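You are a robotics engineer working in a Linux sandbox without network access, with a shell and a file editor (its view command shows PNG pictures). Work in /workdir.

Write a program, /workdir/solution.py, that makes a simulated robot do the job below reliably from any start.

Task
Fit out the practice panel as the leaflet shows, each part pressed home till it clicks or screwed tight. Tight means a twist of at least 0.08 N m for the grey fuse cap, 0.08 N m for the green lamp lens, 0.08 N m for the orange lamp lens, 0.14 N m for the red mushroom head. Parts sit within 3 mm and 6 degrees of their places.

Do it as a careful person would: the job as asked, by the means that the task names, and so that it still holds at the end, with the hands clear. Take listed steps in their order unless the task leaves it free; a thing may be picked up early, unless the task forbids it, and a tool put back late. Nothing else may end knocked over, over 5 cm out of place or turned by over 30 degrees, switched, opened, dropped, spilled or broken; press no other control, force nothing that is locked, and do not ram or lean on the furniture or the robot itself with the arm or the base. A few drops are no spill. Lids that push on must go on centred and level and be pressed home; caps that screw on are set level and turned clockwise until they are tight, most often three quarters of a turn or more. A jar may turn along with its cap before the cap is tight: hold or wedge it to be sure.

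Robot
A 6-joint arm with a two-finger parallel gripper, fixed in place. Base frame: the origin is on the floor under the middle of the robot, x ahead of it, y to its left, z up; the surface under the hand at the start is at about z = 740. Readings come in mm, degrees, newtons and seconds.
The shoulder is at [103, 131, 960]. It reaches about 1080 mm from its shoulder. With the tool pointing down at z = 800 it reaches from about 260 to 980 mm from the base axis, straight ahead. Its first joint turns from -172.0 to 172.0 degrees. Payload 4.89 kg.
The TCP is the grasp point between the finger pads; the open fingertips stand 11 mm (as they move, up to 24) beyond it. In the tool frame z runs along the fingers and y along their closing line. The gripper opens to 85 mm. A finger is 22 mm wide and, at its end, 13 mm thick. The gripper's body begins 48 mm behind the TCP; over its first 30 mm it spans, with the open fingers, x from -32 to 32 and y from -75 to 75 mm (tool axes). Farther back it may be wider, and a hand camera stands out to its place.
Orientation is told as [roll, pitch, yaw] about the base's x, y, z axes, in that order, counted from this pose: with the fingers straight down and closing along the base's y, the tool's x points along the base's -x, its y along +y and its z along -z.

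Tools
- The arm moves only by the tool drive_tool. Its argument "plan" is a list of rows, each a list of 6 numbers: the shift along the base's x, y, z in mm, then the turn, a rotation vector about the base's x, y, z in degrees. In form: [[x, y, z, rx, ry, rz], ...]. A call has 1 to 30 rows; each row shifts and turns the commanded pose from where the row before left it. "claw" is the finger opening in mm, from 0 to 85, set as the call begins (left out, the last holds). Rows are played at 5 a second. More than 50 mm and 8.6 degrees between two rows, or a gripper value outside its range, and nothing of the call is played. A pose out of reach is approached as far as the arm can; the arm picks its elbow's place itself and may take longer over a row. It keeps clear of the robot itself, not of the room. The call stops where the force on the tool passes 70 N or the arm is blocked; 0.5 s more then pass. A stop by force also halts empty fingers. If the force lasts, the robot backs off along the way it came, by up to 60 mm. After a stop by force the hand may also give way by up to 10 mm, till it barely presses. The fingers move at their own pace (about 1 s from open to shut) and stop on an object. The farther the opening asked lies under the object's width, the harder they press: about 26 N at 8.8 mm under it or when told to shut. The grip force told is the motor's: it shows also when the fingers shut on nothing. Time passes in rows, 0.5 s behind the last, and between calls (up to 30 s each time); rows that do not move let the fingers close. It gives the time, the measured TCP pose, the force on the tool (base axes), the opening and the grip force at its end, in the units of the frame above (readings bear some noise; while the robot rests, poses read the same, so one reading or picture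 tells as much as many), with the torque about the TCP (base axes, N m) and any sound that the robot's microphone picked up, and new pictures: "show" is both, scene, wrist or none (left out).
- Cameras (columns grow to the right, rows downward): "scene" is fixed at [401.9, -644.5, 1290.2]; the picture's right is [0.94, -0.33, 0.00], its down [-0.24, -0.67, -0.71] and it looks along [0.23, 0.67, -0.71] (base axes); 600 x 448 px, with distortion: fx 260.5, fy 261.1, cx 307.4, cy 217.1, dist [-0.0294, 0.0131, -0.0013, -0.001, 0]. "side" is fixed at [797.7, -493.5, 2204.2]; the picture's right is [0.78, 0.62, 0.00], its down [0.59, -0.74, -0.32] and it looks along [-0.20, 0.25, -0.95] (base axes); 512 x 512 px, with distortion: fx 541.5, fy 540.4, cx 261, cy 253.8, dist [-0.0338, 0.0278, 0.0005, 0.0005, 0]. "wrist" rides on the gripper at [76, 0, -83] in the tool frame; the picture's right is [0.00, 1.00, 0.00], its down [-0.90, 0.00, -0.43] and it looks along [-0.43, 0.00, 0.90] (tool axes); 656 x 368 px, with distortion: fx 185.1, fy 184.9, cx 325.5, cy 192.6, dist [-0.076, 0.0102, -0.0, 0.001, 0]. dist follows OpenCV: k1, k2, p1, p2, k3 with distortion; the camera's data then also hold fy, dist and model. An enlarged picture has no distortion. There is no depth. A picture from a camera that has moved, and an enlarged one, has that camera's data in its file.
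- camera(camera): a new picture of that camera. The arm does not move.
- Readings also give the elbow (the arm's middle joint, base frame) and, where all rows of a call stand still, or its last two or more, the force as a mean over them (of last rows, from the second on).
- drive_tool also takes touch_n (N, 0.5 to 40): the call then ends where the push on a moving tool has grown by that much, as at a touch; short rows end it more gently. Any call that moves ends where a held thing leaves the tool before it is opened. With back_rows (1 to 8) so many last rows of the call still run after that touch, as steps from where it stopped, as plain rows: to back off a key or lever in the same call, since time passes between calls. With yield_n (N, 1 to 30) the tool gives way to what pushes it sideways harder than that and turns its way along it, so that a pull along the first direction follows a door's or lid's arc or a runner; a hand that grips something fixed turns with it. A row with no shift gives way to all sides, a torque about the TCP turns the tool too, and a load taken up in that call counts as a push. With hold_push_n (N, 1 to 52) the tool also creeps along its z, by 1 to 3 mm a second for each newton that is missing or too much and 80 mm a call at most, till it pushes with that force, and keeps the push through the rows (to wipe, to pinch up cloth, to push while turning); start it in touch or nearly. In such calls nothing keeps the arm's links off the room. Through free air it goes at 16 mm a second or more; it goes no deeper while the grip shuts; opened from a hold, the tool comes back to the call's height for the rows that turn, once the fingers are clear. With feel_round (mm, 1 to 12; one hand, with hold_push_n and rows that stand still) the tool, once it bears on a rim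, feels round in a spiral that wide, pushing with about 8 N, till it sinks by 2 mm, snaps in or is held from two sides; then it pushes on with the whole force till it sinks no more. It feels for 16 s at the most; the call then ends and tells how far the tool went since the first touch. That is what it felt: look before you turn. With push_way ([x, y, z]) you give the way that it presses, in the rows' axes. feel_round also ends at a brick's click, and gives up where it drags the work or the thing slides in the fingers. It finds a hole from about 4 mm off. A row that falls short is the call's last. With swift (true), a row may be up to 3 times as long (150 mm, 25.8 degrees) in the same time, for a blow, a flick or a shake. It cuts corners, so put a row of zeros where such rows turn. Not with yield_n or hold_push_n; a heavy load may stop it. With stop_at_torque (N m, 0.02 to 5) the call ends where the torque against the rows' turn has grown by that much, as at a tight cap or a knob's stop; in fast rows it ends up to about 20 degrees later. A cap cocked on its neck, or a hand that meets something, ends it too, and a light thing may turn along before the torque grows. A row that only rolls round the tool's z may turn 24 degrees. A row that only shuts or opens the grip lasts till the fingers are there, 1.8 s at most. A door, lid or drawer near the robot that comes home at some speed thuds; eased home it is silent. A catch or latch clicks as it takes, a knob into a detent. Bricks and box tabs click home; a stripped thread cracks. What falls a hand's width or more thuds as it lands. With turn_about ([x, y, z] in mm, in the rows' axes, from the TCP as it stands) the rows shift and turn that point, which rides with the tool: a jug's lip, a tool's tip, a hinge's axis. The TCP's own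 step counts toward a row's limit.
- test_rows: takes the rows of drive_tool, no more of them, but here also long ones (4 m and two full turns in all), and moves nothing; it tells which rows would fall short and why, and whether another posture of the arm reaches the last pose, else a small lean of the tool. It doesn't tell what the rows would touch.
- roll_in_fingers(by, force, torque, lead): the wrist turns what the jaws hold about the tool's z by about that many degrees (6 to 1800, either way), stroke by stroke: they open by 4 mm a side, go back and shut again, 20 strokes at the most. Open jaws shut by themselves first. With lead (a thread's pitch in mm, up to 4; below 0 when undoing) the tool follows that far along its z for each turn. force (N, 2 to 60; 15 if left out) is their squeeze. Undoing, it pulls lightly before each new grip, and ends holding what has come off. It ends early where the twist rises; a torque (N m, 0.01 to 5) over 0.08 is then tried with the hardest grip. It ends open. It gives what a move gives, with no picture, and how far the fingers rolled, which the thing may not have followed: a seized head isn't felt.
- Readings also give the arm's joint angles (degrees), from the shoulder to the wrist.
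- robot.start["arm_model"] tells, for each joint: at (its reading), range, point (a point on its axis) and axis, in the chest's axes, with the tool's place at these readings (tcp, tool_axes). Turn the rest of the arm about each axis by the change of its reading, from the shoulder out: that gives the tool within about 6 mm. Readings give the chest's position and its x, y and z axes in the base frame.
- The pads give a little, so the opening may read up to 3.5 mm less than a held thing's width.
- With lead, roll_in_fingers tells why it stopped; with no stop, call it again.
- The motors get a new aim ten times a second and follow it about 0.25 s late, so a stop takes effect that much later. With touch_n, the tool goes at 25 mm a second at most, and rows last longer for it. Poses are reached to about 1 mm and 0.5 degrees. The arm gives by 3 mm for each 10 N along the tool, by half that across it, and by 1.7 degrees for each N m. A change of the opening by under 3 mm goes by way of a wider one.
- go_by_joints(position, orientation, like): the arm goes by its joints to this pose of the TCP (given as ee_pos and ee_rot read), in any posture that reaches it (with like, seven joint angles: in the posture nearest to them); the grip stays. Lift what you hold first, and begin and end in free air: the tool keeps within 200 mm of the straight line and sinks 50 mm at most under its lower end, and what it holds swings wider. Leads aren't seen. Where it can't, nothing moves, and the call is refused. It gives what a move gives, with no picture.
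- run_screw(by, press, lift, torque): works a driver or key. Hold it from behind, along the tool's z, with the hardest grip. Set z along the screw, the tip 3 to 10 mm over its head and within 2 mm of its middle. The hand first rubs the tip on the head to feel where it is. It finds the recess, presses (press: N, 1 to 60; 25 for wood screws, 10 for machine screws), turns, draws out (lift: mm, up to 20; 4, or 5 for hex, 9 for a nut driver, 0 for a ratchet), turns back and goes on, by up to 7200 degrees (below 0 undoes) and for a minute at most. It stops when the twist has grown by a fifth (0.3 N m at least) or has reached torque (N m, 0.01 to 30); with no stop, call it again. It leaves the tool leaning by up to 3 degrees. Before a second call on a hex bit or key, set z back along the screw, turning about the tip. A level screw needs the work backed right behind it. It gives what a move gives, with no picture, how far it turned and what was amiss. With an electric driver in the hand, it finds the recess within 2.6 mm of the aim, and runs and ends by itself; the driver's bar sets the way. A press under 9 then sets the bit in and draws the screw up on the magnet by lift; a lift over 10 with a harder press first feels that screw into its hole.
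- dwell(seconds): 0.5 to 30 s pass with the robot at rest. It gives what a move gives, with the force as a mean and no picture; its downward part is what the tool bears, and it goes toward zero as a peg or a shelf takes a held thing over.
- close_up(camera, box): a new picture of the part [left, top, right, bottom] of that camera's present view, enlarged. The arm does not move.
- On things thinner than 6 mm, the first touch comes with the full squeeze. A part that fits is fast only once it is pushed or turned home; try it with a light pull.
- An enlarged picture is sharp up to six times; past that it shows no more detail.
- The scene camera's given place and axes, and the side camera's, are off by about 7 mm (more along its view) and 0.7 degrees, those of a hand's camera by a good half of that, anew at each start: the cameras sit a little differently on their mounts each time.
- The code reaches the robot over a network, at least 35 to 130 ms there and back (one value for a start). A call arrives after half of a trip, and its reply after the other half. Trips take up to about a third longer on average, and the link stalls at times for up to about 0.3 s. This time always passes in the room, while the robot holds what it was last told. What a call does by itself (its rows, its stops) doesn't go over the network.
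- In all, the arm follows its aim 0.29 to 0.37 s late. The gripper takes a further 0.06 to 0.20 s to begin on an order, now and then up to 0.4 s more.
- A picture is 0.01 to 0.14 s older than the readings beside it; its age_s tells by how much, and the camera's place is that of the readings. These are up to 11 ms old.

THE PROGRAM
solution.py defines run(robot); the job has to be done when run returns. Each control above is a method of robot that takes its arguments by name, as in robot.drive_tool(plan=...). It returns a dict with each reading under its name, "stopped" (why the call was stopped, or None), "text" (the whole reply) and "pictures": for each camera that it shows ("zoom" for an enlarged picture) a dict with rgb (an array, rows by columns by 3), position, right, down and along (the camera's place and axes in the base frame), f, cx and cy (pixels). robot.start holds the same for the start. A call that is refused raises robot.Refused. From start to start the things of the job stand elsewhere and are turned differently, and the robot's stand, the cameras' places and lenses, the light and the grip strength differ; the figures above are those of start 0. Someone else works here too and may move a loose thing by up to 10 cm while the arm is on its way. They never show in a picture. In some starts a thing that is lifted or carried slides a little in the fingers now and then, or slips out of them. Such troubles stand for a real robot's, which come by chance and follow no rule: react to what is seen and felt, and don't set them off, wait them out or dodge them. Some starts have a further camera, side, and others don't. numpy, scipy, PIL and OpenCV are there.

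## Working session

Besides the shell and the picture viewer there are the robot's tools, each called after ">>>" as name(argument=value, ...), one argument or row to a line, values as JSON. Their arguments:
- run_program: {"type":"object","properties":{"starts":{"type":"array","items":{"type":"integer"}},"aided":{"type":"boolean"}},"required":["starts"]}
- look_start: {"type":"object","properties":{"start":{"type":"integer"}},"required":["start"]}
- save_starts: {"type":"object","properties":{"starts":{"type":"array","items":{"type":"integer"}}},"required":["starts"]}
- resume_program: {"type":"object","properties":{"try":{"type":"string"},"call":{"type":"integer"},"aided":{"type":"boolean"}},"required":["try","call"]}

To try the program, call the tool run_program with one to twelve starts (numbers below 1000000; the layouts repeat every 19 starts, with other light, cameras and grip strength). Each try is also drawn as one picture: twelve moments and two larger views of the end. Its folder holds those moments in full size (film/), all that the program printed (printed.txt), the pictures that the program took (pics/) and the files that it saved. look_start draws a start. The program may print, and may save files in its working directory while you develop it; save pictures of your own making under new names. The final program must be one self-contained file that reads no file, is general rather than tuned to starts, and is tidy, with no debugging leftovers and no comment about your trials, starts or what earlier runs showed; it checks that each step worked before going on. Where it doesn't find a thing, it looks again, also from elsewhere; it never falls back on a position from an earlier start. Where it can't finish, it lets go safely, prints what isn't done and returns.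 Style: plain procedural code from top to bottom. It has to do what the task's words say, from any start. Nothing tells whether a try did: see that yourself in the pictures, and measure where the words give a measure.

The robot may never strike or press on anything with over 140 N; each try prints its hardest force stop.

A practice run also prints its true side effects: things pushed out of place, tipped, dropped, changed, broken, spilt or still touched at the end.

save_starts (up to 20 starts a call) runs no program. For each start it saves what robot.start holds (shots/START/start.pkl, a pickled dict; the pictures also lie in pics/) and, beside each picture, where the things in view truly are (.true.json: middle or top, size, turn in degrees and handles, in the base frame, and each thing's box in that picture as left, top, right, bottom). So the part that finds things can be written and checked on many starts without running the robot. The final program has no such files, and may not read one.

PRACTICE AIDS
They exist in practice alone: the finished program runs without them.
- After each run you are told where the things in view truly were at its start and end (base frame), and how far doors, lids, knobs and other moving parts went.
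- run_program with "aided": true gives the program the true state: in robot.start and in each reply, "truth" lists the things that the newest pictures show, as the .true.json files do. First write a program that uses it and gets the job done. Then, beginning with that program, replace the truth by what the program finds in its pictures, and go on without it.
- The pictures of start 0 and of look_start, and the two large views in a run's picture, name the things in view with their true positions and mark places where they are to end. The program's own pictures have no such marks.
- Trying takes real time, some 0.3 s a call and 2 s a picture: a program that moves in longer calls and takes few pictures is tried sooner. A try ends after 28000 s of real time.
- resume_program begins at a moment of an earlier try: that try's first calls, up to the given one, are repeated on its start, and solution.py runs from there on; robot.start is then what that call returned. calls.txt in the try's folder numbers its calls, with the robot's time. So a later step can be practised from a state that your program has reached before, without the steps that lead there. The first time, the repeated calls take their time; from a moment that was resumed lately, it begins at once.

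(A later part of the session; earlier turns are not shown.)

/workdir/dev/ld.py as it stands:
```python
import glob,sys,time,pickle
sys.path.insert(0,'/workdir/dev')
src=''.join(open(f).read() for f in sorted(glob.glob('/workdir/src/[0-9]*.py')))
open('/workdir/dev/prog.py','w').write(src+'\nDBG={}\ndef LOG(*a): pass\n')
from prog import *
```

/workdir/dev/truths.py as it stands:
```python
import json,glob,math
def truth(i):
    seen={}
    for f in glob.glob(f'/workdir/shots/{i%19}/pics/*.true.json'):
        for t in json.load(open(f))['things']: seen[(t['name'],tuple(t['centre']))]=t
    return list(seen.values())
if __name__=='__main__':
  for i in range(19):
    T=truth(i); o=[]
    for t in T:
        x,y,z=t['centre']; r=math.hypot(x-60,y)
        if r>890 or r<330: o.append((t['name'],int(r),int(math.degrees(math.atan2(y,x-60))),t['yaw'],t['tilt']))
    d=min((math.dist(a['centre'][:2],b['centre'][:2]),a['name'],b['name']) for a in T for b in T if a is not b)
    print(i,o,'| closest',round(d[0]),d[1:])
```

```bash
cd /workdir; cat src/5_looking.py src/6_finding.py
```

```text
# ---------------------------------------------------------------- looking

LEVEL = np.eye(6)[[0, 1, 5]]
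UPRIGHT = np.eye(6)[[0, 1, 2, 5]]
ANY_WAY = np.eye(6)


def photograph(world, points, width):
    """An enlarged wrist picture that takes in the points and is at least this wide at their distance."""
    lens, hand = world["lens"], hand_pose(world)
    seen = apply(inverse(hand @ world["mount"]), np.atleast_2d(points))
    flat, distance = seen[:, :2] / np.maximum(seen[:, 2:], 20), seen[:, 2].mean()
    shape = np.array([1, 0.56])
    half = shape * max(width / 2.2 / distance, *(0.6 * np.ptp(flat, axis=0) / shape))
    corners = (flat.min(0) + flat.max(0)) / 2 + np.array([-half, half])
    radii = np.minimum((corners ** 2).sum(1, keepdims=True), 3)
    corners = corners * (1 + lens["dist"][0] * radii + lens["dist"][1] * radii ** 2) * lens["f"] + (lens["cx"], lens["cy"])
    box = corners.clip(0, lens["rgb"].shape[1::-1]).ravel()
    picture = listen(world, world["robot"].close_up(camera="wrist", box=[round(float(v), 1) for v in box]))["pictures"]["zoom"]
    return {"rgb": picture["rgb"], "hand": hand, "pose": hand @ world["mount"], "f": picture["f"],
            "centre": np.array([picture["cx"], picture["cy"]]), "grain": distance / picture["f"], "coarse": {}}


def close_look(world, kind, pose):
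    return photograph(world, apply(pose, MODELS[kind]["corners"]), 120)


def side_of(heading, slant):
    """The unit vector that leans from straight up toward this heading."""
    return (turn("z", heading) @ turn("y", slant))[:3, 2]


def heading_of(vector):
    return math.degrees(math.atan2(vector[1], vector[0]))


def viewpoint(world, point, side, distance, facing=None):
    """A pose of the hand that shows the point from about this side, the picture's width across the facing if it can."""
    boxes, points = moving_boxes(world), obstacles(world)
    inward = side_of(heading_of(world["shoulder"] - point), 50)
    wanted = hand_pose(world)[:3, 0] if facing is None else facing
    for blend, farther, spin in itertools.product((0, 0.25, 0.5, 0.75, 1), (0, 50, 120), (0, 180, 45, -45, 90, -90)):
        way = unit(side + blend * (inward - side))
        pose = frame(point + way * (distance + farther), wanted, -way) @ turn("z", spin) @ shift(*-world["mount"][:3, 3])
        if reachable(world, pose) and free_air(world, pose, boxes, points) > 25:
            return pose
    return None


def look(world, point, side, distance, width, facing=None):
    """Takes a picture of the point from about this side; gives it in a list, which is empty if no such view can be had."""
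    pose = viewpoint(world, point, side, distance, facing)
    if pose is None:
        return []
    try:
        travel(world, pose)
    except RuntimeError as trouble:
        print(f"A view is left out: {trouble}")
        return []
    return [photograph(world, point, width)]


def add_thing(world, kind, pose):
    world["things"].append({"kind": kind, "pose": pose, "last_seen": None, "searches": 2, "fitted": False})
    return world["things"][-1]


def find_panel(world, height):
    """Looks down from this height, swinging round till the panel shows by its yellow disc; None if it doesn't."""
    first = heading_of(hand_pose(world)[:3, 3] - world["shoulder"])
    for swing in (0, 35, -35, 70, -70):
        heading = turn("z", np.clip(first + swing, -100, 100))
        pose = shift(*world["shoulder"][:2], world["bench"] + height) @ heading @ shift(x=480) @ turn("y", 172)
        travel(world, pose, claw=85)
        view = coarse(photograph(world, apply(pose, (55, 0, height)), 1300), 2)
        found = [(0, None)]
        for middle in patches(view, "yellow", 25):
            disc = shift(*point_at(view, middle, world["bench"] + 30))
            found += search("panel", [disc @ turn("z", yaw) @ shift(65, 145, -30) for yaw in range(0, 360, 3)], [view], 16, 4)
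        score, panel = max(found, key=lambda entry: entry[0])
        if score > 0.5:
            return refine("panel", panel, [view], UPRIGHT, (3, 2))
    return None


def panel_in_view(panel, view):
    """Where the panel seems to be in this one view."""
    rough = coarse(view, 1.6)
    guesses = [panel] + [pose for _, pose in search("panel", [shift(z=z) @ panel for z in range(-16, 17, 8)], [rough], 18, 2)]
    pose = max((refine("panel", guess, [rough], ANY_WAY, (4, 2)) for guess in guesses),
               key=lambda guess: fit_quality("panel", guess, [rough]))
    return refine("panel", refine("panel", pose, [coarse(view, 0.8)], ANY_WAY, (3, 2)), [coarse(view, 0.1)], ANY_WAY, (3,))


def calibration_views(world):
    panel = world["panel"]["pose"]
    yaw, views = heading_of(panel[:3, 0]), []
    for y, heading, slant, facing, distance in ((-90, 0, 0, 180, 260), (-90, -90, 32, 90, 210), (-70, 180, 35, 180, 210),
                                                (70, 0, 20, 180, 210), (90, 180, 25, 270, 170), (90, 90, 32, 320, 210),
                                                (-60, 130, 10, 270, 170)):
        views += look(world, apply(panel, (-15, y, 40)), side_of(yaw + heading, slant), distance, 1.25 * distance,
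                      side_of(yaw + facing, 90))
    return views


def calibrate(world, views):
    """Fits the panel's pose and the camera's place on the hand to pictures of the panel; tells whether they agree."""
    panel = world["panel"]
    panel["pose"] = frame(panel["pose"][:3, 3], panel["pose"][:3, 0], UP)
    seeming = [panel_in_view(panel["pose"], view) for view in views]
    sharp = [coarse(view, 0.1) for view in views]
    traces = [trace("panel", pose, view, 2) for pose, view in zip(seeming, sharp) if fit_quality("panel", pose, [view])[0] > 0.5]
    for tolerance in (10, 1, 0.4):
        def errors(change):
            pose, mount = moved(panel["pose"], change[:4] @ UPRIGHT), world["mount"] @ nudge(change[4:])
            return np.concatenate([misses(t, pose, t["view"]["hand"] @ mount) for t in traces] + [0.1 * change])

        change = least_squares(errors, np.zeros(10), loss="cauchy", f_scale=tolerance).x
        panel["pose"], world["mount"] = moved(panel["pose"], change[:4] @ UPRIGHT), world["mount"] @ nudge(change[4:])
    world["bench"] = panel["pose"][2, 3]
    for view in views:
        view.update(pose=view["hand"] @ world["mount"], coarse={})
    return fit_quality("panel", panel["pose"], [coarse(view, 0.1) for view in views])


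def survey_views(world, slant):
    """Pictures of the whole bench, each stretch of it from the left and from the right."""
    panel = world["panel"]["pose"]
    yaw, views = heading_of(panel[:3, 0]), []
    for row, x in enumerate((-100, 115, 330)):
        stops = [(y, side) for y in (-430, -10, 410) for side in (-1, 1)]
        for y, side in stops[::-1] if row % 2 else stops:
            views += look(world, apply(panel, (x, y, 10)), side_of(yaw + side * (105 + 12 * row), slant), 430, 560, -panel[:3, 0])
    return views


# ---------------------------------------------------------------- finding the parts

WORK_RADIUS = 760.0


def resting(kind, side):
    """The part's pose when it lies on this side, its middle over the origin."""
    model = MODELS[kind]
    up = -np.array(side, float)
    pose = inverse(frame(model["middle"], np.array([1.0, 0, 0]) if abs(up[0]) < 0.5 else UP, up))
    return shift(z=-apply(pose, model["corners"])[:, 2].min()) @ pose


def headings(kind, side, step):
    """The turns about the vertical that need trying, so close that no corner moves more than step mm."""
    period = 360
    if abs(side[2]) == 1:
        period = 360 / PARTS[kind]["turns"] if PARTS[kind]["turns"] else 1
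    radius = np.linalg.norm(apply(resting(kind, side), MODELS[kind]["corners"])[:, :2], axis=1).max()
    return np.linspace(0, period, math.ceil(math.radians(period) * radius / step), endpoint=False)


def middle_of(thing):
    return apply(thing["pose"], MODELS[thing["kind"]]["middle"])


def ground_under(world, point):
    """The height of the bench, the tray or the panel's face under the point."""
    for thing in world["things"]:
        if thing["kind"] in ("panel", "tray") and thing["pose"] is not None:
            box = SHAPES[thing["kind"]][0][1]
            if (abs(apply(inverse(thing["pose"]), point) - box.mean(0))[:2] < np.ptp(box, axis=0)[:2] / 2).all():
                return world["bench"] + box[:, 2].max()
    return world["bench"]


def spots_for(world, kind, views, known, grounds):
    """Places on the bench, or on the things named as grounds, where patches of the part's colour show."""
    colour, least = PARTS[kind]["colour"], PARTS[kind]["patch"]
    spots, rise = [], min(MODELS[kind]["middle"][2] * 1.3, 35)
    heights = [0] + [SHAPES[name][0][1][:, 2].max() for name in grounds]
    for view in views:
        near_bench = cv2.blur(colour_map(view, "bench"), (2 * least + 70,) * 2) > 0.06
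        explained = covered(view, known, colour, 2) | covered(view, [t for t in known if t["kind"] not in grounds], rim=2)
        for middle, height in itertools.product(patches(view, colour, least, explained), heights):
            spot = point_at(view, middle, world["bench"] + height + rise) - rise * UP
            on_bench = near_bench[int(middle[1]), int(middle[0])] and length(spot - world["panel"]["pose"][:3, 3]) < WORK_RADIUS
            if abs(ground_under(world, spot) - spot[2]) < 1 and (height or on_bench):
                if all(length(spot - other) > 6 + length(MODELS[kind]["size"]) / 10 for other in spots):
                    spots.append(spot)

    def shows_colour(view, spot):
        u, v = pixel(view, spot + rise * UP).round().astype(int)
        reach = 4 + least // 3
        return (colour_map(view, colour)[max(v - reach, 0):v + reach, max(u - reach, 0):u + reach] > 0.5).mean() > 0.15

    return [spot for spot in spots if np.mean([shows_colour(view, spot) for view in showing(views, spot + rise * UP, 4, 4)] or 0) >= 0.5]


def showing(views, point, margin, most):
    """The views that have the point well inside, those with the most room round it first."""
    def room(view):
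        return min(*pixel(view, point), *(view["rgb"].shape[1::-1] - pixel(view, point))) * view["grain"]

    return sorted((view for view in views if room(view) > margin), key=room, reverse=True)[:most]


def rating(kind, pose, views, known):
    """How well a pose explains coarse views, from 0 to 1: by its edges, its colours, and its colour's ending with it."""
    thing, colour, scores = {"kind": kind, "pose": pose}, PARTS[kind]["colour"], []
    for view, edges in zip(views, fit_quality(kind, pose, views, known)):
        ring = covered(view, [thing], rim=4) & ~covered(view, [thing], rim=1.3)
        spill = ((colour_map(view, colour) > 0.55) & ring & ~covered(view, known, colour, 2)).sum() / max(ring.sum(), 1)
        scores.append(math.sqrt(edges * agreement(kind, pose, view, np.zeros((1, 2)))[0, 1]) * (1 - spill))
    return float(np.mean(scores))


def sunk_into(kind, pose, known):
    """Whether a part at this pose would be deep in one of the known things."""
    model = MODELS[kind]
    core = apply(pose, model["middle"] + 0.55 * (model["corners"] - model["middle"]))
    core = np.vstack([core, core.mean(0)])
    for thing in known:
        other, points = MODELS[thing["kind"]], apply(inverse(thing["pose"]), core)
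        gaps = np.linalg.norm(other["spheres"][:, :3] - points[-1], axis=1) - other["spheres"][:, 3]
        for i in np.flatnonzero(gaps < length(model["size"]) / 2):
            if ((points @ other["planes"][i][:, :3].T + other["planes"][i][:, 3]).max(1) < -1).any():
                return True
    return False


def refuted(world, kind, pose):
    """Whether a part of this kind was twice taken to lie like this, and didn't."""
    middle = middle_of({"kind": kind, "pose": pose})
    return sum(thing["kind"] == kind and length(middle_of(thing) - middle) < 4 and angle_between(thing["pose"][:3, 2], pose[:3, 2]) < 15
               for thing in world["doubted"]) > 1


def views_of(kind, spot, views, known):
    """Up to three views in which nothing known hides a part at this spot."""
    middle = spot + MODELS[kind]["middle"]
    return [view for view in showing(views, middle, 8, 6) if not hidden_by(known, middle[None], view)[0]][:3]


def lying_near(kind, side, spot, views, grain):
    """The two best (score, pose) for the part lying on this side near the spot."""
    rest = resting(kind, side)
    poses = [shift(*spot) @ turn("z", yaw) @ rest for yaw in headings(kind, side, 3.5 * grain)]
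    return search(kind, poses, [coarse(view, grain) for view in views], 9 + length(MODELS[kind]["size"]) / 5, 2 * grain)[:2]


def match_at(world, kind, spot, views, known):
    """The best (rating, pose) for the part near a spot, on whichever side it lies."""
    grain = 0.9 if length(MODELS[kind]["size"]) < 70 else 1.6
    rough, fine = [coarse(view, grain) for view in views], [coarse(view, 0.6) for view in views]
    found = []
    for side in PARTS[kind]["rests"]:
        favour = (1.0 if side == DOWN else 0.95) * (1.0 if len(views) > 1 else 0.85)
        found += [(score * favour, favour, pose) for score, pose in lying_near(kind, side, spot, views, grain)]
    found = [entry for entry in found if not sunk_into(kind, entry[2], known) and not refuted(world, kind, entry[2])]
    found.sort(key=lambda entry: -entry[0])
    best = (0.0, None)
    for score, favour, pose in found[:4]:
        if score > max(0.33, 0.88 * found[0][0]):
            pose = shift(z=ground_under(world, apply(pose, MODELS[kind]["middle"])) - spot[2]) @ pose
            pose = refine(kind, refine(kind, pose, rough, LEVEL, (3,)), fine, LEVEL, (3, 2), known)
            best = max(best, (favour * rating(kind, pose, fine, known), pose), key=lambda entry: entry[0])
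    return best


def find_parts(world, views, wanted, grounds=("tray",)):
    """Gives each of the wanted things that the views show its pose: big things first, and sure matches before unsure ones."""
    matches = []

    def missing(kind):
        return [thing for thing in wanted if thing["kind"] == kind and thing["pose"] is None]

    def accept(least):
        for score, kind, pose in sorted(matches, key=lambda match: -match[0]):
            if score > least and missing(kind) and not sunk_into(kind, pose, placed_things(world)):
                missing(kind)[0].update(pose=pose, score=score)

    for kind in filter(missing, PARTS):
        known = placed_things(world)
        spots = spots_for(world, kind, [coarse(view, 0.9) for view in views], known, grounds)
        seen = [(spot, views_of(kind, spot, views, known)) for spot in spots]
        seen = sorted((entry for entry in seen if entry[1]), key=lambda entry: -lying_near(kind, DOWN, *entry, 1.6)[0][0])
        for spot, its_views in seen:
            if missing(kind):
                score, pose = match_at(world, kind, spot, its_views, placed_things(world))
                matches.append((score, kind, pose))
                accept(0.6)
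    accept(0.45)
    return matches


def find_leaflet(world, views):
    """The leaflet's pose, looked for behind the panel."""
    panel, rough = world["panel"]["pose"], [coarse(view, 2.5) for view in views]
    poses = [panel @ shift(x, y) @ turn("z", yaw) for x in range(160, 340, 40) for y in range(-160, 170, 40) for yaw in range(-24, 25, 2)]
    score, pose = search("leaflet", poses, rough, 20, 4)[0]
    return refine("leaflet", pose, rough, LEVEL, (4, 2)) if score > 0.45 else None


def look_round(world, point, distance, width, turned=0):
    """Pictures of the point from three sides."""
    toward = heading_of(world["shoulder"] - point) + turned
    return [view for aside in (-100, 0, 100) for view in look(world, point, side_of(toward + aside, 30), distance, width)]


def loose_parts(world):
    return [thing for thing in world["things"] if thing["kind"] in PARTS and thing["kind"] != "tray" and not thing["fitted"]]


def drop_stale(world, views):
    """Forgets the places of the loose parts that the views show to be gone."""
    for thing in loose_parts(world):
        if thing["pose"] is not None:
            others = placed_things(world, thing)
            seen = views_of(thing["kind"], middle_of(thing) - MODELS[thing["kind"]]["middle"], views, others)
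            if len(seen) > 1 and measure(world, thing, [coarse(view, 0.6) for view in seen], LEVEL)[0] < 0.35:
                LOG('stale', thing['kind'])
                thing.update(last_seen=middle_of(thing), pose=None)


def search_for(world, thing):
    """Looks for a part round where it was last seen, then all over the bench, each time from other sides."""
    while thing["pose"] is None and thing["searches"]:
        for whole_bench in (False, True):
            if thing["pose"] is None and (whole_bench or thing["last_seen"] is not None):
                if whole_bench:
                    views = survey_views(world, 14 + 24 * (thing["searches"] % 2))
                    thing["searches"] -= 1
                else:
                    views = look_round(world, np.r_[thing["last_seen"][:2], world["bench"] + 20], 340, 480, 50 * (thing["searches"] % 2))
                drop_stale(world, views)
                M = find_parts(world, views, [other for other in loose_parts(world) if other["pose"] is None], ("tray", "panel"))
                LOG('search', whole_bench, [(m[0], m[1]) for m in M], None if thing['pose'] is None else (middle_of(thing), thing['pose'][2, :3]))


def measure(world, thing, views, freedom):
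    """Fits the part's pose to close views, also trying it shifted and end for end, as (how well they agree with it, pose)."""
    kind, others = thing["kind"], placed_things(world, thing)
    rough, middling, fine = ([coarse(view, grain) for view in views] for grain in (0.9, 0.45, 0.22))
    turned = [thing["pose"] @ turn("z", yaw) for yaw in ((0, 180) if PARTS[kind]["turns"] == 1 else (0,))]
    fits = []
    for pose in turned + [pose for _, pose in search(kind, turned, rough, 12, 1)]:
        for its_views, reaches in ((rough, (3,)), (middling, (3,)), (fine, (3, 2))):
            pose = refine(kind, pose, its_views, freedom, reaches, others)
        fits.append(((rating(kind, pose, middling, others) + np.mean(fit_quality(kind, pose, middling, others))) / 2, pose))
    return max(fits, key=lambda entry: entry[0])
```

```bash
cd /workdir; cat src/7_gripping.py
```

```text
# ---------------------------------------------------------------- choosing a grasp
# A grasp holds the tool's pose in the part's axes ("tool"), the part's pose in the shut hand ("grip"), the width that
# the fingers meet ("span") and close on ("width"), their opening before, and for a part to be put down its "rest".

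def spins(kind):
    """The turns about a part's axis at which the fingers can close on it, as (turn, width, rank)."""
    part = PARTS[kind]
    return [(spin + more, width, rank) for rank, (spin, width) in enumerate(part["widths"].items())
            for more in range(0, 360, 180 if part["turns"] else 15)]


def over_ground(world, tool, boxes):
    """Whether the fingers just clear the bench and the rest of the hand does so well."""
    heights = height_over_bench(world, tool, boxes)
    return heights[0] > 0.7 and heights[1:].min() > 5


def room_to_grip(world, tool, width, points):
    """The best opening to come in with at this pose of the tool, and a mark from 0 to 8 for the room that it leaves."""
    best = (None, 0.0)
    if reachable(world, tool) and reachable(world, shift(*unit(UP - tool[:3, 2]) * 45) @ tool):
        for play in (6.0, 3.5):
            boxes = hand_boxes(width + 2 * play, width)
            room = min(clearance(world, tool, boxes, points), play + 2)
            if room > max(best[1], 1.5) and over_ground(world, tool, boxes):
                best = (width + 2 * play, room)
    return best


def best_seat(world, kind, seat, tool, width, points):
    """Of the turns of the seat that are all the same for this part, the one that leaves the hand most room, as (room, pose)."""
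    boxes = hand_boxes(width + 8, width)
    poses = [seat @ turn("z", yaw) for yaw in range(0, 360, 360 // (PARTS[kind]["turns"] or 24))]
    options = [(min(clearance(world, pose @ tool, boxes, points), 6) - abs(roll_of(world, pose @ tool)) / 1000, pose)
               for pose in poses if reachable(world, pose @ tool)]
    return max(options, key=lambda option: option[0], default=(-100, None))


def upright(pose):
    return angle_between(pose[:3, 2], UP) < 20


def plan_direct(world, thing, seat):
    """The best grasp along the part's axis with which it can also be fitted; None if there is none."""
    kind, points, options = thing["kind"], obstacles(world, thing), []
    for (spin, width, rank), (place, tips) in itertools.product(spins(kind), enumerate(PARTS[kind]["tips"])):
        tool = turn("z", spin) @ shift(z=tips + fingertip(width)) @ turn("y", 180)
        opening, room = room_to_grip(world, thing["pose"] @ tool, width, points)
        if opening and upright(thing["pose"]):
            cost = 3 * rank + 2 * place - room + abs(roll_of(world, thing["pose"] @ tool)) / 200
            options.append((cost, {"tool": tool, "grip": inverse(tool), "span": width, "width": width, "opening": opening}))
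    for _, grasp in sorted(options, key=lambda option: option[0]):
        if best_seat(world, kind, seat, grasp["tool"], grasp["width"], points)[0] > 0.5:
            return grasp
    return None


def free_spots(world, thing):
    """Places in easy reach where nothing stands, the roomy and near ones first."""
    points = obstacles(world, thing)[::3, :2]
    spots = []
    for x, y in itertools.product(range(-200, 1000, 25), range(-800, 1000, 25)):
        spot = np.array([x, y, world["bench"]])
        if 380 < length((spot - world["shoulder"])[:2]) < 830 and (world["area"] @ (x, y, 1)).max() < -10:
            room = np.linalg.norm(points - spot[:2], axis=1).min()
            if room > 35:
                spots.append((length(spot - world["panel"]["pose"][:3, 3]) / 25 - min(room, 100), spot))
    return [spot for _, spot in sorted(spots, key=lambda entry: entry[0])]


def plan_set_down(world, thing, rest, grip, width):
    """A pose on a free spot where the part, so gripped, can be put down on this rest; None if there is none."""
    points, boxes, tool = obstacles(world, thing), laden_boxes(thing["kind"], grip, width + 12), inverse(grip)
    for wanted, spot in itertools.product((20, 6), free_spots(world, thing)[:60:3]):
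        options = []
        for yaw in range(0, 360, 20):
            pose = shift(*spot) @ turn("z", yaw) @ rest
            hand = pose @ tool
            ends = apply(pose, MODELS[thing["kind"]]["corners"])
            if reachable(world, hand) and (np.c_[ends[:, :2], np.ones(len(ends))] @ world["area"].T).max() < 20:
                outward = (hand[:3, 2] - pose[:3, 2]) @ unit((spot - world["shoulder"]) * (1, 1, 0))
                options.append((abs(roll_of(world, hand)) / 180 - outward, pose))
        for _, pose in sorted(options, key=lambda option: option[0]):
            if clearance(world, pose @ tool, boxes, points) > wanted:
                return pose
    return None


def slanted_tools(world, kind, base, width, poses):
    """The tool's poses near this one on a part that clear the ground at each of its poses, as (hold, pose), the firmest first."""
    bites = itertools.product((12, 9, 6, 4, 2.5), (0, 3, -3, 6, -6, 8.5, -8.5))
    tools = [(min(bite, 11 - abs(aside)), base @ shift(aside, 0, bite - fingertip(width))) for bite, aside in bites]
    boxes = hand_boxes(width + 12, width)
    return [(hold, tool) for hold, tool in sorted(tools, key=lambda entry: -entry[0])
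            if all(over_ground(world, pose @ tool, boxes) for pose in poses)]


def shift_grasps(world, thing, side, skew):
    """The grasps, as (cost, grasp), that take the part askew by so many degrees and can put it down on this side."""
    kind, pose, points, options = thing["kind"], thing["pose"], obstacles(world, thing), []
    part, middle = PARTS[kind], middle_of(thing)
    askew = inverse(pose) @ shift(*middle) @ turn("z", skew) @ shift(*-middle) @ pose
    for (spin, width, rank), lean, along in itertools.product(spins(kind), range(-180, 180, 10), part.get("along", (0,))):
        rest = resting(kind, apply(turn("z", spin), side))
        base = shift(0, along, part["waist"]) @ turn("z", spin) @ turn("y", 180 + lean)
        slants = [angle_between((lie @ base)[:3, 2], -UP) for lie in (pose, rest)]
        if max(slants) < 68 and not (skew and np.ptp(slants) > 10):
            span = np.ptp(apply(inverse(askew @ base), MODELS[kind]["corners"])[:, 1]) if skew else width
            for hold, tool in slanted_tools(world, kind, base, width, [pose, shift(z=world["bench"]) @ rest])[::2]:
                opening, room = room_to_grip(world, pose @ askew @ tool, span, points)
                if opening:
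                    grasp = {"tool": askew @ tool, "grip": inverse(tool), "span": span, "width": width, "opening": opening, "rest": rest}
                    options.append((max(slants) / 8 + abs(along) / 25 + rank - room - hold, grasp))
                    break
    return options


def plan_shift(world, thing):
    """A grasp with which a part can be stood on a free spot, or else laid there ready for that; None if there is none."""
    sides = (DOWN,) if upright(thing["pose"]) else (DOWN, ON_END)
    skews = (0,) if "along" in PARTS[thing["kind"]] else (0, 14, -14, 26, -26)
    for skew, side in itertools.product(skews, sides):
        for _, grasp in sorted(shift_grasps(world, thing, side, skew), key=lambda option: option[0])[:6]:
            if plan_set_down(world, thing, grasp["rest"], grasp["grip"], grasp["width"]) is not None:
                return grasp
    return None


def squared(thing):
    """A round part's pose spun so that its y is level, and any part's tilt dropped if it is within the error of measuring."""
    pose = thing["pose"]
    if not PARTS[thing["kind"]]["turns"]:
        pose = frame(pose[:3, 3], np.array([1.0, 0, 0]) if abs(pose[2, 2]) > 0.99 else -UP, pose[:3, 2])
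    if angle_between(pose[:3, 2], UP) < 3:
        pose = shift(*middle_of(thing)) @ frame((0, 0, 0), pose[:3, 0], UP) @ shift(*-MODELS[thing["kind"]]["middle"])
    return pose


# ---------------------------------------------------------------- picking up and putting down

def lose_track(world, thing, why):
    """Forgets where a part was taken to be, and gives up the present try."""
    world["doubted"].append(dict(thing))
    thing.update(last_seen=middle_of(thing), pose=None)
    raise RuntimeError(why)


def pick_up(world, thing, grasp):
    """Comes over the part, measures it once more, grips it and lifts it."""
    kind, before = thing["kind"], thing["pose"]
    tool = before @ grasp["tool"]
    hover = stand_off(world, tool, -tool[:3, 2], hand_boxes(grasp["opening"]), obstacles(world))
    travel(world, hover, claw=grasp["opening"])
    quality, pose = measure(world, thing, [close_look(world, kind, before)], LEVEL if PARTS[kind]["turns"] or abs(before[2, 2]) < 0.99 else LEVEL[:2])
    LOG('hover', quality, difference(before, pose))
    if quality < 0.46:
        lose_track(world, thing, "it isn't where it was seen")
    thing["pose"], tool = pose, pose @ grasp["tool"]
    if length(difference(before, pose)) > 8:
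        raise RuntimeError("it lies otherwise than it seemed to")
    glide(world, tool @ shift(z=-length((hover - tool)[:3, 3])))
    if glide(world, tool, touch_n=6):
        lose_track(world, thing, "the fingers met something on their way down")
    settle(world, tool)
    reading = drive(world, [STILL] * 2, claw=0)
    LOG('gripped', reading["gripper_width"], reading["finger_force"], reading["force"], difference(tool, hand_pose(world)))
    if not grasp["width"] - 4 < reading["gripper_width"] < grasp["span"] + 2.5:
        drive(world, [STILL] * 2, claw=grasp["opening"])
        lose_track(world, thing, "the fingers didn't close on it as they should")
    grip = centred(kind, inverse(hand_pose(world)) @ pose, grasp["grip"])
    world["held"], thing["pose"] = {"thing": thing, "grip": grip, "width": grasp["width"], "planned": grasp["grip"]}, None
    glide(world, stand_off(world, hand_pose(world), unit(UP - tool[:3, 2]), moving_boxes(world), obstacles(world)), step=25)


def centred(kind, grip, planned):
    """Where a part sits in the hand once the closing fingers have squared and centred it."""
    result = moved(planned, np.array([0, 0, 0, 0, difference(planned, grip)[4], 0]))
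    middle = MODELS[kind]["middle"]
    return shift(*(apply(grip, middle) - apply(result, middle)) * (1, 0, 1)) @ result


def best_fit(kind, guesses, view, freedom, screens):
    """The best (quality, pose) that the likeliest of the guesses can be refined to."""
    rough, fine = [coarse(view, 0.6)], [coarse(view, 0.3)]
    guesses = sorted(guesses, key=lambda guess: -fit_quality(kind, guess, rough, screens)[0])
    poses = [refine(kind, refine(kind, guess, rough, freedom, (3,), screens), fine, freedom, (3, 2), screens) for guess in guesses[:3]]
    return max(((fit_quality(kind, pose, fine, screens)[0], pose) for pose in poses), key=lambda entry: entry[0])


def check_grip(world):
    """Measures how far the held part has slid up or down in the fingers; tells whether it still sits square in them."""
    held, hand, screens = world["held"], hand_pose(world), [world["panel"]]
    kind, pose = held["thing"]["kind"], hand @ held["grip"]
    view = close_look(world, kind, pose)
    DBG['views'][-1]["held"] = kind, pose
    slides = [shift(z=z) @ pose for z in (0, *np.arange(-15, 15.1, 1.5))]
    quality, slid = best_fit(kind, slides, view, ANY_WAY[[2]], screens)
    q0 = fit_quality(kind, pose, [coarse(view, 0.3)], screens)[0]
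    if quality > max(q0 + 0.04, 0.5):
        held["grip"] = inverse(hand) @ slid
    turns = [hand @ shift(x) @ turn("y", tilt) @ inverse(hand) @ slide for slide in slides[1::2] for x in (-4, 0, 4) for tilt in range(-24, 25, 8)]
    freedom = np.array([np.r_[hand[:3, 0], 0, 0, 0], np.r_[hand[:3, 2], 0, 0, 0], np.r_[0, 0, 0, hand[:3, 1]]])
    free_quality, turned = best_fit(kind, turns, view, freedom, screens)
    LOG('grip', view['n'], q0, quality, (slid - pose)[2, 3], free_quality, difference(inverse(hand) @ pose, inverse(hand) @ turned)[[0, 2, 4]], world["reading"]["gripper_width"])
    if free_quality < max(quality, q0, 0.4) + 0.16 or length(difference(slid, turned)) < 3:
        return True
    held["grip"] = inverse(hand) @ turned
    return False


def withdraw(world):
    hand = hand_pose(world)
    glide(world, stand_off(world, hand, -hand[:3, 2], hand_boxes(world["opening"]), obstacles(world)))


def release(world, pose, opening):
    """Lets the held part go where it is, at this pose, and draws the hand back."""
    held = world["held"]
    world["held"], held["thing"]["pose"] = None, pose
    drive(world, [STILL] * 2, claw=opening)
    withdraw(world)


def set_down(world, rest):
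    """Puts the held part down on a free spot, on this rest."""
    held = world["held"]
    pose = plan_set_down(world, held["thing"], rest, held["grip"], held["width"])
    if pose is None:
        raise RuntimeError("there is no room to put it down")
    travel(world, stand_off(world, pose @ inverse(held["grip"]), UP, moving_boxes(world), obstacles(world)))
    check_grip(world)
    tool = pose @ inverse(held["grip"])
    glide(world, shift(z=16) @ tool)
    glide(world, shift(z=-5) @ tool, step=1.5, touch_n=2)
    LOG('down', world['reading']['force'], difference(tool, hand_pose(world)))
    release(world, shift(*(hand_pose(world) - tool)[:2, 3]) @ pose, world["reading"]["gripper_width"] + 12)
```

```bash
cd /workdir; cat src/8_fitting.py src/9_run.py
```

```text
# ---------------------------------------------------------------- fitting

def push_in(world, seat):
    """Brings the held part to its seat's mouth and pushes it in, feeling round if it catches."""
    held, world["latched"] = world["held"], False
    part = PARTS[held["thing"]["kind"]]
    for afresh, feel in ((True, {"yield_n": 2}), (False, {"feel_round": 2.5}), (True, {"feel_round": 4})):
        mouth = shift(z=part["depth"] + 2.5) @ seat @ inverse(held["grip"])
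        if afresh and not glide(world, mouth, touch_n=8):
            settle(world, mouth)
        reply = drive(world, [STILL] * (8 + part["depth"] // 2), hold_push_n=part["push"], **feel)
        LOG('push', feel, (hand_pose(world) @ held["grip"] - seat)[2, 3] - part.get("travel", 0), difference(mouth, hand_pose(world))[[0, 1, 3, 4, 5]], reply.get("heard"), reply["force"])
        if not world["latched"] and not check_grip(world):
            break
        if world["latched"] or (hand_pose(world) @ held["grip"] - seat)[2, 3] < part.get("travel", 0) + 2:
            return
    raise RuntimeError("it won't go into its seat")


def press_home(world, thing):
    """Presses on the part's top with the shut fingers, harder each time; tells whether it clicked or is as low as its seat."""
    top = MODELS[thing["kind"]]["size"][2] + fingertip(10)
    drive(world, [STILL] * 2, claw=0)
    heights = {}
    for force, along in itertools.product((36, 46), PARTS[thing["kind"]].get("along", (0,))):
        tool = frame(apply(thing["pose"], (0, along, top)), hand_pose(world)[:3, 0], -UP)
        glide(world, shift(z=(hand_pose(world) - tool)[2, 3]) @ tool)
        glide(world, shift(z=5) @ tool, touch_n=8)
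        reply = drive(world, [STILL] * 14, hold_push_n=force)
        heights[along] = (hand_pose(world) - tool)[2, 3]
        LOG('press', force, along, heights[along], reply.get("heard"), reply["force"], reply["stopped"])
        withdraw(world)
        if world["latched"] or heights[along] > 2.5:
            break
    return world["latched"] or max(heights.values()) < 1.3


def stroke_range(world, tool, width, points):
    """The first and last roll of the longest turn, 150 degrees at most, that the open hand can make at this pose."""
    boxes, best, first = hand_boxes(width + 9, width), (0, 0), None
    for roll in range(-150, 151, 10):
        if clearance(world, rolled_pose(world, tool[:3, 3], -UP, roll), boxes, points) < 2.5:
            first = None
        else:
            first = roll if first is None else max(first, roll - 150)
            best = max(best, (first, roll), key=lambda r: (r[1] - r[0], -abs(r[0] + r[1])))
    return best


def screw_tight(world, seat, rolls):
    """Turns the held cap, which sits on its thread, stroke by stroke; tells whether it came tight at the thread's end."""
    held = world["held"]
    part, place = PARTS[held["thing"]["kind"]], (seat @ inverse(held["planned"]))[:3, 3]
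    world["held"], held["thing"]["pose"] = None, seat
    whole, turned, stops = 360 * part["travel"] / part["lead"], 0.0, 0
    if length((held["grip"] - held["planned"])[:3, 3]) > 2:
        drive(world, [STILL] * 2, claw=held["width"] + 8)
    while turned < 2 * whole and stops < 3:
        if world["opening"]:
            start = rolled_pose(world, place + UP * part["travel"] * max(0, 1 - turned / whole), -UP, rolls[0])
            follow(world, stretch(world, hand_pose(world), start))
        reply = note(world, world["robot"].roll_in_fingers(by=rolls[1] - rolls[0], force=15, torque=part["torque"], lead=part["lead"]))
        world["opening"] = reply["gripper_width"]
        turned += reply["fingers rolled"]
        LOG('roll', turned, reply.get('strokes'), roll_of(world, hand_pose(world)), hand_pose(world)[:3, 3] - place, reply["gripper_width"], reply.get("heard"), reply["stopped"])
        if reply["stopped"]:
            stops += 1
            if "torque asked for" in reply["stopped"] and turned > 0.8 * whole:
                return True
    return False


def sits_right(world, thing, seat):
    """Whether a picture shows the part in its seat."""
    kind, others = thing["kind"], placed_things(world, thing)
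    view = close_look(world, kind, seat)
    freedom = np.vstack([ANY_WAY[2], np.r_[view["hand"][:3, 1], 0, 0, 0]])
    quality, pose = best_fit(kind, [seat], view, freedom, others)
    LOG('seated', view['n'], quality, (pose - seat)[:3, 3])
    return quality > 0.4 and length((pose - seat)[:3, 3]) < 3


def find_at_seat(world, thing):
    """Measures from three sides a part that was let go at its seat and isn't home."""
    kind, seat, fits = thing["kind"], thing["pose"], []
    views = look_round(world, middle_of(thing), 210, 100 + length(MODELS[kind]["size"]))
    for z in range(0, PARTS[kind]["depth"] + 6, 3):
        thing["pose"] = shift(z=z) @ seat
        fits.append(measure(world, thing, views, ANY_WAY) if views else (0, seat))
    quality, thing["pose"] = max(fits, key=lambda entry: entry[0])
    LOG('at seat', quality, difference(seat, thing['pose']))
    if quality < 0.46:
        lose_track(world, thing, "it isn't in its seat")


def fit_held_part(world, seat):
    """Carries the held part to its seat and presses or screws it home."""
    held = world["held"]
    thing, width, points = held["thing"], held["width"], obstacles(world)
    part = PARTS[thing["kind"]]
    room, seat = best_seat(world, thing["kind"], seat, inverse(held["planned"]), width, points)
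    if room < 0:
        raise RuntimeError("there is no room for the hand at its seat")
    if "lead" in part:
        rolls = stroke_range(world, seat @ inverse(held["planned"]), width, points)
        seat = frame(seat[:3, 3], (rolled_pose(world, seat[:3, 3], -UP, rolls[0]) @ held["planned"])[:3, 0], UP)
    travel(world, stand_off(world, shift(z=part["depth"] - 15) @ seat @ inverse(held["grip"]), UP, moving_boxes(world), points))
    if not check_grip(world):
        raise RuntimeError("it has turned in the fingers")
    push_in(world, seat)
    if "lead" in part:
        home = screw_tight(world, seat, rolls)
        withdraw(world)
    else:
        release(world, seat, width + 8)
        home = sits_right(world, thing, seat) if thing["kind"] == "fuse" else world["latched"] or press_home(world, thing)
    if not home:
        find_at_seat(world, thing)
        raise RuntimeError("it isn't home")
    thing["fitted"] = True


# ---------------------------------------------------------------- the job

def locate_panel(world):
    """Finds the panel and calibrates the camera on it, starting afresh if the pictures don't agree."""
    mount = world["mount"]
    for height in (480, 420, 520):
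        world["things"], world["mount"] = [], mount
        pose = find_panel(world, height)
        if pose is not None:
            world["panel"] = add_thing(world, "panel", pose)
            world["leaflet"] = add_thing(world, "leaflet", pose @ shift(200))
            q = calibrate(world, calibration_views(world))
            LOG('cal', q, difference(np.eye(4), world['panel']['pose']), difference(np.eye(4), inverse(mount) @ world['mount']))
            if sum(quality > 0.5 for quality in q) >= 4:
                return
    raise RuntimeError("the panel is nowhere to be seen")


def locate_leaflet(world):
    """Finds the leaflet's stand; till then the hand keeps out of the room right behind the panel."""
    panel = world["panel"]["pose"]
    for aside in (180, 140, 220):
        views = look(world, apply(panel, (270, 0, 80)), side_of(heading_of(panel[:3, 0]) + aside, 25), 430, 900, -panel[:3, 0])
        DBG['over'] = _slim(views)
        pose = find_leaflet(world, views) if views else None
        if pose is not None:
            world["leaflet"]["pose"] = pose
            LOG('leaflet', difference(np.eye(4), inverse(panel) @ pose))
            return


def locate_parts(world):
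    """Finds the tray and the parts, and takes the stretch that they lie on as the area to put things down in."""
    wanted = [add_thing(world, kind, None) for kind in ["tray"] + [step[0] for step in STEPS]]
    survey = survey_views(world, 28)
    DBG['survey'] = _slim(survey)
    find_parts(world, survey, wanted)
    LOG('found', [t.get('score') for t in wanted])
    DBG['first'] = [dict(t) for t in world['things']]
    world["area"] = ConvexHull(obstacles(world)[1:, :2]).equations


def bring_to_hand(world, thing):
    """Moves a part that can't be fitted from where it lies to a free spot, or else a neighbour that is in the way."""
    gaps = [(length(middle_of(other) - middle_of(thing)), other) for other in loose_parts(world) if other["pose"] is not None]
    for gap, other in sorted(gaps, key=lambda entry: entry[0]):
        other["pose"] = squared(other)
        grasp = plan_shift(world, other) if gap < 110 else None
        if grasp:
            LOG('shift', other['kind'], middle_of(other), other['pose'][2, :3], grasp['span'], grasp['width'], grasp['opening'], angle_between((other['pose'] @ grasp['tool'])[:3, 2], -UP))
            pick_up(world, other, grasp)
            set_down(world, grasp["rest"])
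            return
    lose_track(world, thing, "the hand can't get hold of it")


def nearest_part(world, kind, seat):
    """The loose part of this kind that is nearest to the seat, after looking for any that is lost; None if none is found."""
    loose = [thing for thing in loose_parts(world) if thing["kind"] == kind]
    for thing in loose:
        search_for(world, thing)
    return min((thing for thing in loose if thing["pose"] is not None), key=lambda t: length((t["pose"] - seat)[:3, 3]), default=None)


def try_to_fit(world, thing, seat):
    """Fits the part, or gets it nearer to that; tells whether it is fitted."""
    thing["pose"] = squared(thing)
    grasp = plan_direct(world, thing, seat)
    if grasp is None:
        bring_to_hand(world, thing)
        return False
    LOG('grasp', thing['kind'], thing['pose'][:3, 3], grasp['width'], grasp['opening'])
    pick_up(world, thing, grasp)
    fit_held_part(world, seat)
    return True


def get_clear(world):
    """After trouble: puts down what the hand holds, on a free spot or else right below, and draws the hand back."""
    held = world["held"]
    if held:
        try:
            pose = hand_pose(world) @ held["grip"]
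            glide(world, shift(z=45) @ hand_pose(world))
            set_down(world, resting(held["thing"]["kind"], min(PARTS[held["thing"]["kind"]]["rests"], key=lambda side: pose[2, :3] @ side)))
            return
        except RuntimeError as trouble:
            print(f"{held['thing']['kind']}: {trouble}")
    if world["held"]:
        world["held"], held["thing"]["last_seen"] = None, hand_pose(world)[:3, 3]
        glide(world, shift(z=world["bench"] - hand_pose(world)[2, 3]) @ hand_pose(world), step=4, touch_n=3)
        drive(world, [STILL] * 2, claw=held["width"] + 12)
    withdraw(world)


def do_step(world, kind, seat):
    """Tells whether a part of this kind could be fitted in this seat."""
    for _ in range(12):
        try:
            thing = nearest_part(world, kind, seat)
            if thing is None:
                print(f"{kind}: it is nowhere to be seen")
                return False
            if try_to_fit(world, thing, seat):
                return True
        except RuntimeError as trouble:
            print(f"{kind}: {trouble}")
            get_clear(world)
    return False


def run(robot):
    start, lens = robot.start, robot.start["pictures"]["wrist"]
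    world = {"robot": robot, "reading": start, "lens": lens, "things": [], "doubted": [], "held": None, "latched": False, "opening": 85.0,
             "bench": 740.0, "shoulder": np.add(start["chest position"], start["arm_model"]["point"][0])}
    world["mount"] = inverse(hand_pose(world)) @ frame(lens["position"], np.array(lens["right"]), np.array(lens["along"]))
    DBG['world'] = world
    home, done = hand_pose(world), []
    try:
        locate_panel(world)
        locate_leaflet(world)
        locate_parts(world)
        for kind, place, needs in STEPS:
            done.append((needs is None or done[needs]) and do_step(world, kind, world["panel"]["pose"] @ shift(*place)))
        travel(world, home)
    except RuntimeError as trouble:
        print(f"Stopped: {trouble}")
    left = [step[0] for step, fitted in itertools.zip_longest(STEPS, done) if not fitted]
    print("Not done: " + ", ".join(left) if left else "All parts are fitted.")
```

```bash
cd /workdir; ls runs | tail -30; for r in 14 15 17 18; do echo == $r; grep -n -B3 "no clear way" runs/020_start$r/log.txt | cut -c1-220 | head -14; done; cat dev/dbg.py; cat dev/dropper.py; cat dev/sub.py
```

```text
013_start4
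013_start5
013_start6
013_start8
013_start9
014_start1
014_start11
014_start2
014_start5
014_start8
014_start9
015_start1
016_start10
016_start12
016_start13
016_start4
016_start6
016_start7
017_start6
018_start6
019_start10
019_start14
019_start15
019_start16
019_start17
019_start18
020_start14
020_start15
020_start17
020_start18
== 14
== 15
== 17
== 18
362-2337s c1018 p192 hover 0.49 [-9.42 2.51 0.00 0.00 0.00 -3.17]
363-2337s c1018 p192 PRINT orange lens: it lies otherwise than it seemed to
364-2339s c1019 p192 shift orange lens [491.17 -246.70 755.32] [-1.00 0.00 0.00] 30 30 42.00 30.00
365:2339s c1019 p192 PRINT orange lens: no clear way for the hand
366-2342s c1020 p192 shift orange lens [491.17 -246.70 755.32] [-1.00 0.00 0.00] 30 30 42.00 30.00
367:2342s c1020 p192 PRINT orange lens: no clear way for the hand
368-2345s c1021 p192 shift orange lens [491.17 -246.70 755.32] [-1.00 0.00 0.00] 30 30 42.00 30.00
369:2345s c1021 p192 PRINT orange lens: no clear way for the hand
370-2349s c1022 p192 shift orange lens [491.17 -246.70 755.32] [-1.00 0.00 0.00] 30 30 42.00 30.00
371:2349s c1022 p192 PRINT orange lens: no clear way for the hand
372-2354s c1023 p192 shift orange lens [491.17 -246.70 755.32] [-1.00 0.00 0.00] 30 30 42.00 30.00
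373:2354s c1023 p192 PRINT orange lens: no clear way for the hand
374-2362s c1024 p192 shift orange lens [491.17 -246.70 755.32] [-1.00 0.00 0.00] 30 30 42.00 30.00
375:2362s c1024 p192 PRINT orange lens: no clear way for the hand
from ld import *
from mont import mont
from truths import truth
from t1 import drawm
np.set_printoptions(suppress=True,linewidth=200,precision=2)
def load(run):
    D=pickle.load(open(f'/workdir/runs/{run}/dbg.pkl','rb'))
    pics=sorted(glob.glob(f'/workdir/runs/{run}/pics/*zoom.png'))
    def fill(o):
        if isinstance(o,dict):
            if 'n' in o and 'hand' in o:
                o['rgb']=cv2.imread(pics[o['n']])[...,::-1].copy(); o['coarse']={}
            else:
                for v in o.values(): fill(v)
        elif isinstance(o,list):
            for v in o: fill(v)
    fill(D); w=D['world']
    if 'panel' in w: w['panel']=w['things'][0]
    return D

def recal(run):
    D=load(run); w=D['world']; V=D['views']; n0=D['over'][0]['n']+1; n1=D['survey'][0]['n']; views=V[n0:n1]
    import os
    f=f'/workdir/runs/{run}/recal.pkl'
    if not os.path.exists(f):
        w['mount']=inverse(views[0]['hand'])@views[0]['pose']; calibrate(w,views); pickle.dump((w['mount'],w['panel']['pose']),open(f,'wb'))
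    w['mount'],w['panel']['pose']=pickle.load(open(f,'rb')); w['bench']=w['panel']['pose'][2,3]
    for v in V+D['survey']+D['over']: v['pose']=v['hand']@w['mount']
    return D

NAMES={'white fuse':'fuse','black power module':'power module','white processor module':'processor module','blue input module':'input module','red output module':'output module','clear relay':'relay','grey fuse cap':'fuse cap','green lamp lens':'green lens','orange lamp lens':'orange lens','red mushroom head':'mushroom head'}
def true_things(i):
    return [dict(kind=NAMES.get(t['name'],t['name']),pose=shift(*t['centre'][:2],t['foot_top_z'][0])@turn('z',t['yaw']+90),tilt=t['tilt'],centre=np.array(t['centre'])) for t in truth(i)]
def samples(kind,pose,view):
    m=MODELS[kind]; eye=apply(inverse(pose),view['pose'][:3,3]); f=m['faces']
    k=((unit(eye-f[:,:3])*f[:,3:]).sum(1)>.3)&~hidden(m,f[:,:3],eye); px=pixel(view,apply(pose,f[:,:3])); k&=in_picture(view,px)
    px=px[k].round().astype(int); return m['colours'][k],hues(view['rgb'])[px[:,1],px[:,0]]

# ======== drop data collection
_fit = fit_held_part
DBG['drops'] = []
_rng = np.random.default_rng()
def fit_held_part(world, seat):
    held = world['held']; thing = held['thing']; kind = thing['kind']
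    if _rng.random() < (0.35 if 'module' in kind else 0.25) and 'lead' not in PARTS[kind] and 'terminal' not in kind and all(length((seat[:3, 3] - middle_of(t))[:2]) > (75 if kind != 'duct cover' else 130) for t in world['things'] if t.get('dropped')):
        return _fit(world, seat)
    panel = world['panel']['pose']
    for _ in range(200):
        p = apply(panel, (_rng.uniform(-90, 90), _rng.uniform(-190, 190), 0))
        if all(length((p - middle_of(t))[:2]) > 55 for t in world['things'] if t.get('dropped')): break
    tool = rolled_pose(world, p + UP * 125, -UP, _rng.uniform(-120, 120))
    tool = stand_off(world, shift(z=-45) @ tool, UP, moving_boxes(world), obstacles(world))
    travel(world, tool)
    world['held'] = None
    drive(world, [STILL] * 6, claw=85)
    last = hand_pose(world)[:3, 3]
    withdraw(world)
    views = look_round(world, np.r_[last[:2], world['bench'] + 20], 340, 480)
    T = world['robot'].camera(camera='wrist')['truth'] + world['robot'].camera(camera='scene')['truth']
    DBG['drops'].append(dict(kind=kind, last=last, views=_slim(views), truth=T, things=[dict(t) for t in world['things']], index=[t is thing for t in world['things']].index(True)))
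    word = {'relay': 'relay', 'duct cover': 'duct', 'fuse': 'white fuse', 'fuse cap': 'cap', 'mushroom head': 'mush'}.get(kind, kind.replace('lens', 'lamp'))
    c = [t for t in T if word in t['name']]
    t = min(c, key=lambda t: length((t['centre'] - last)[:2])) if c else {'centre': last - 60 * UP}
    LOG('DROP', kind, last, t)
    thing.update(pose=shift(*(t['centre'] - MODELS[kind]['middle'])), fitted=True, dropped=True)
STEPS = [(a, b, None) for a, b, c in STEPS]
def do_step(world, kind, seat, _d=do_step):
    return _d(world, kind, seat)
def sub(f,*pairs):
    f='/workdir/src/'+f; s=open(f).read()
    for a,b in zip(pairs[::2],pairs[1::2]):
        assert s.count(a)==1,(f,a,s.count(a)); s=s.replace(a,b)
    open(f,'w').write(s)
```

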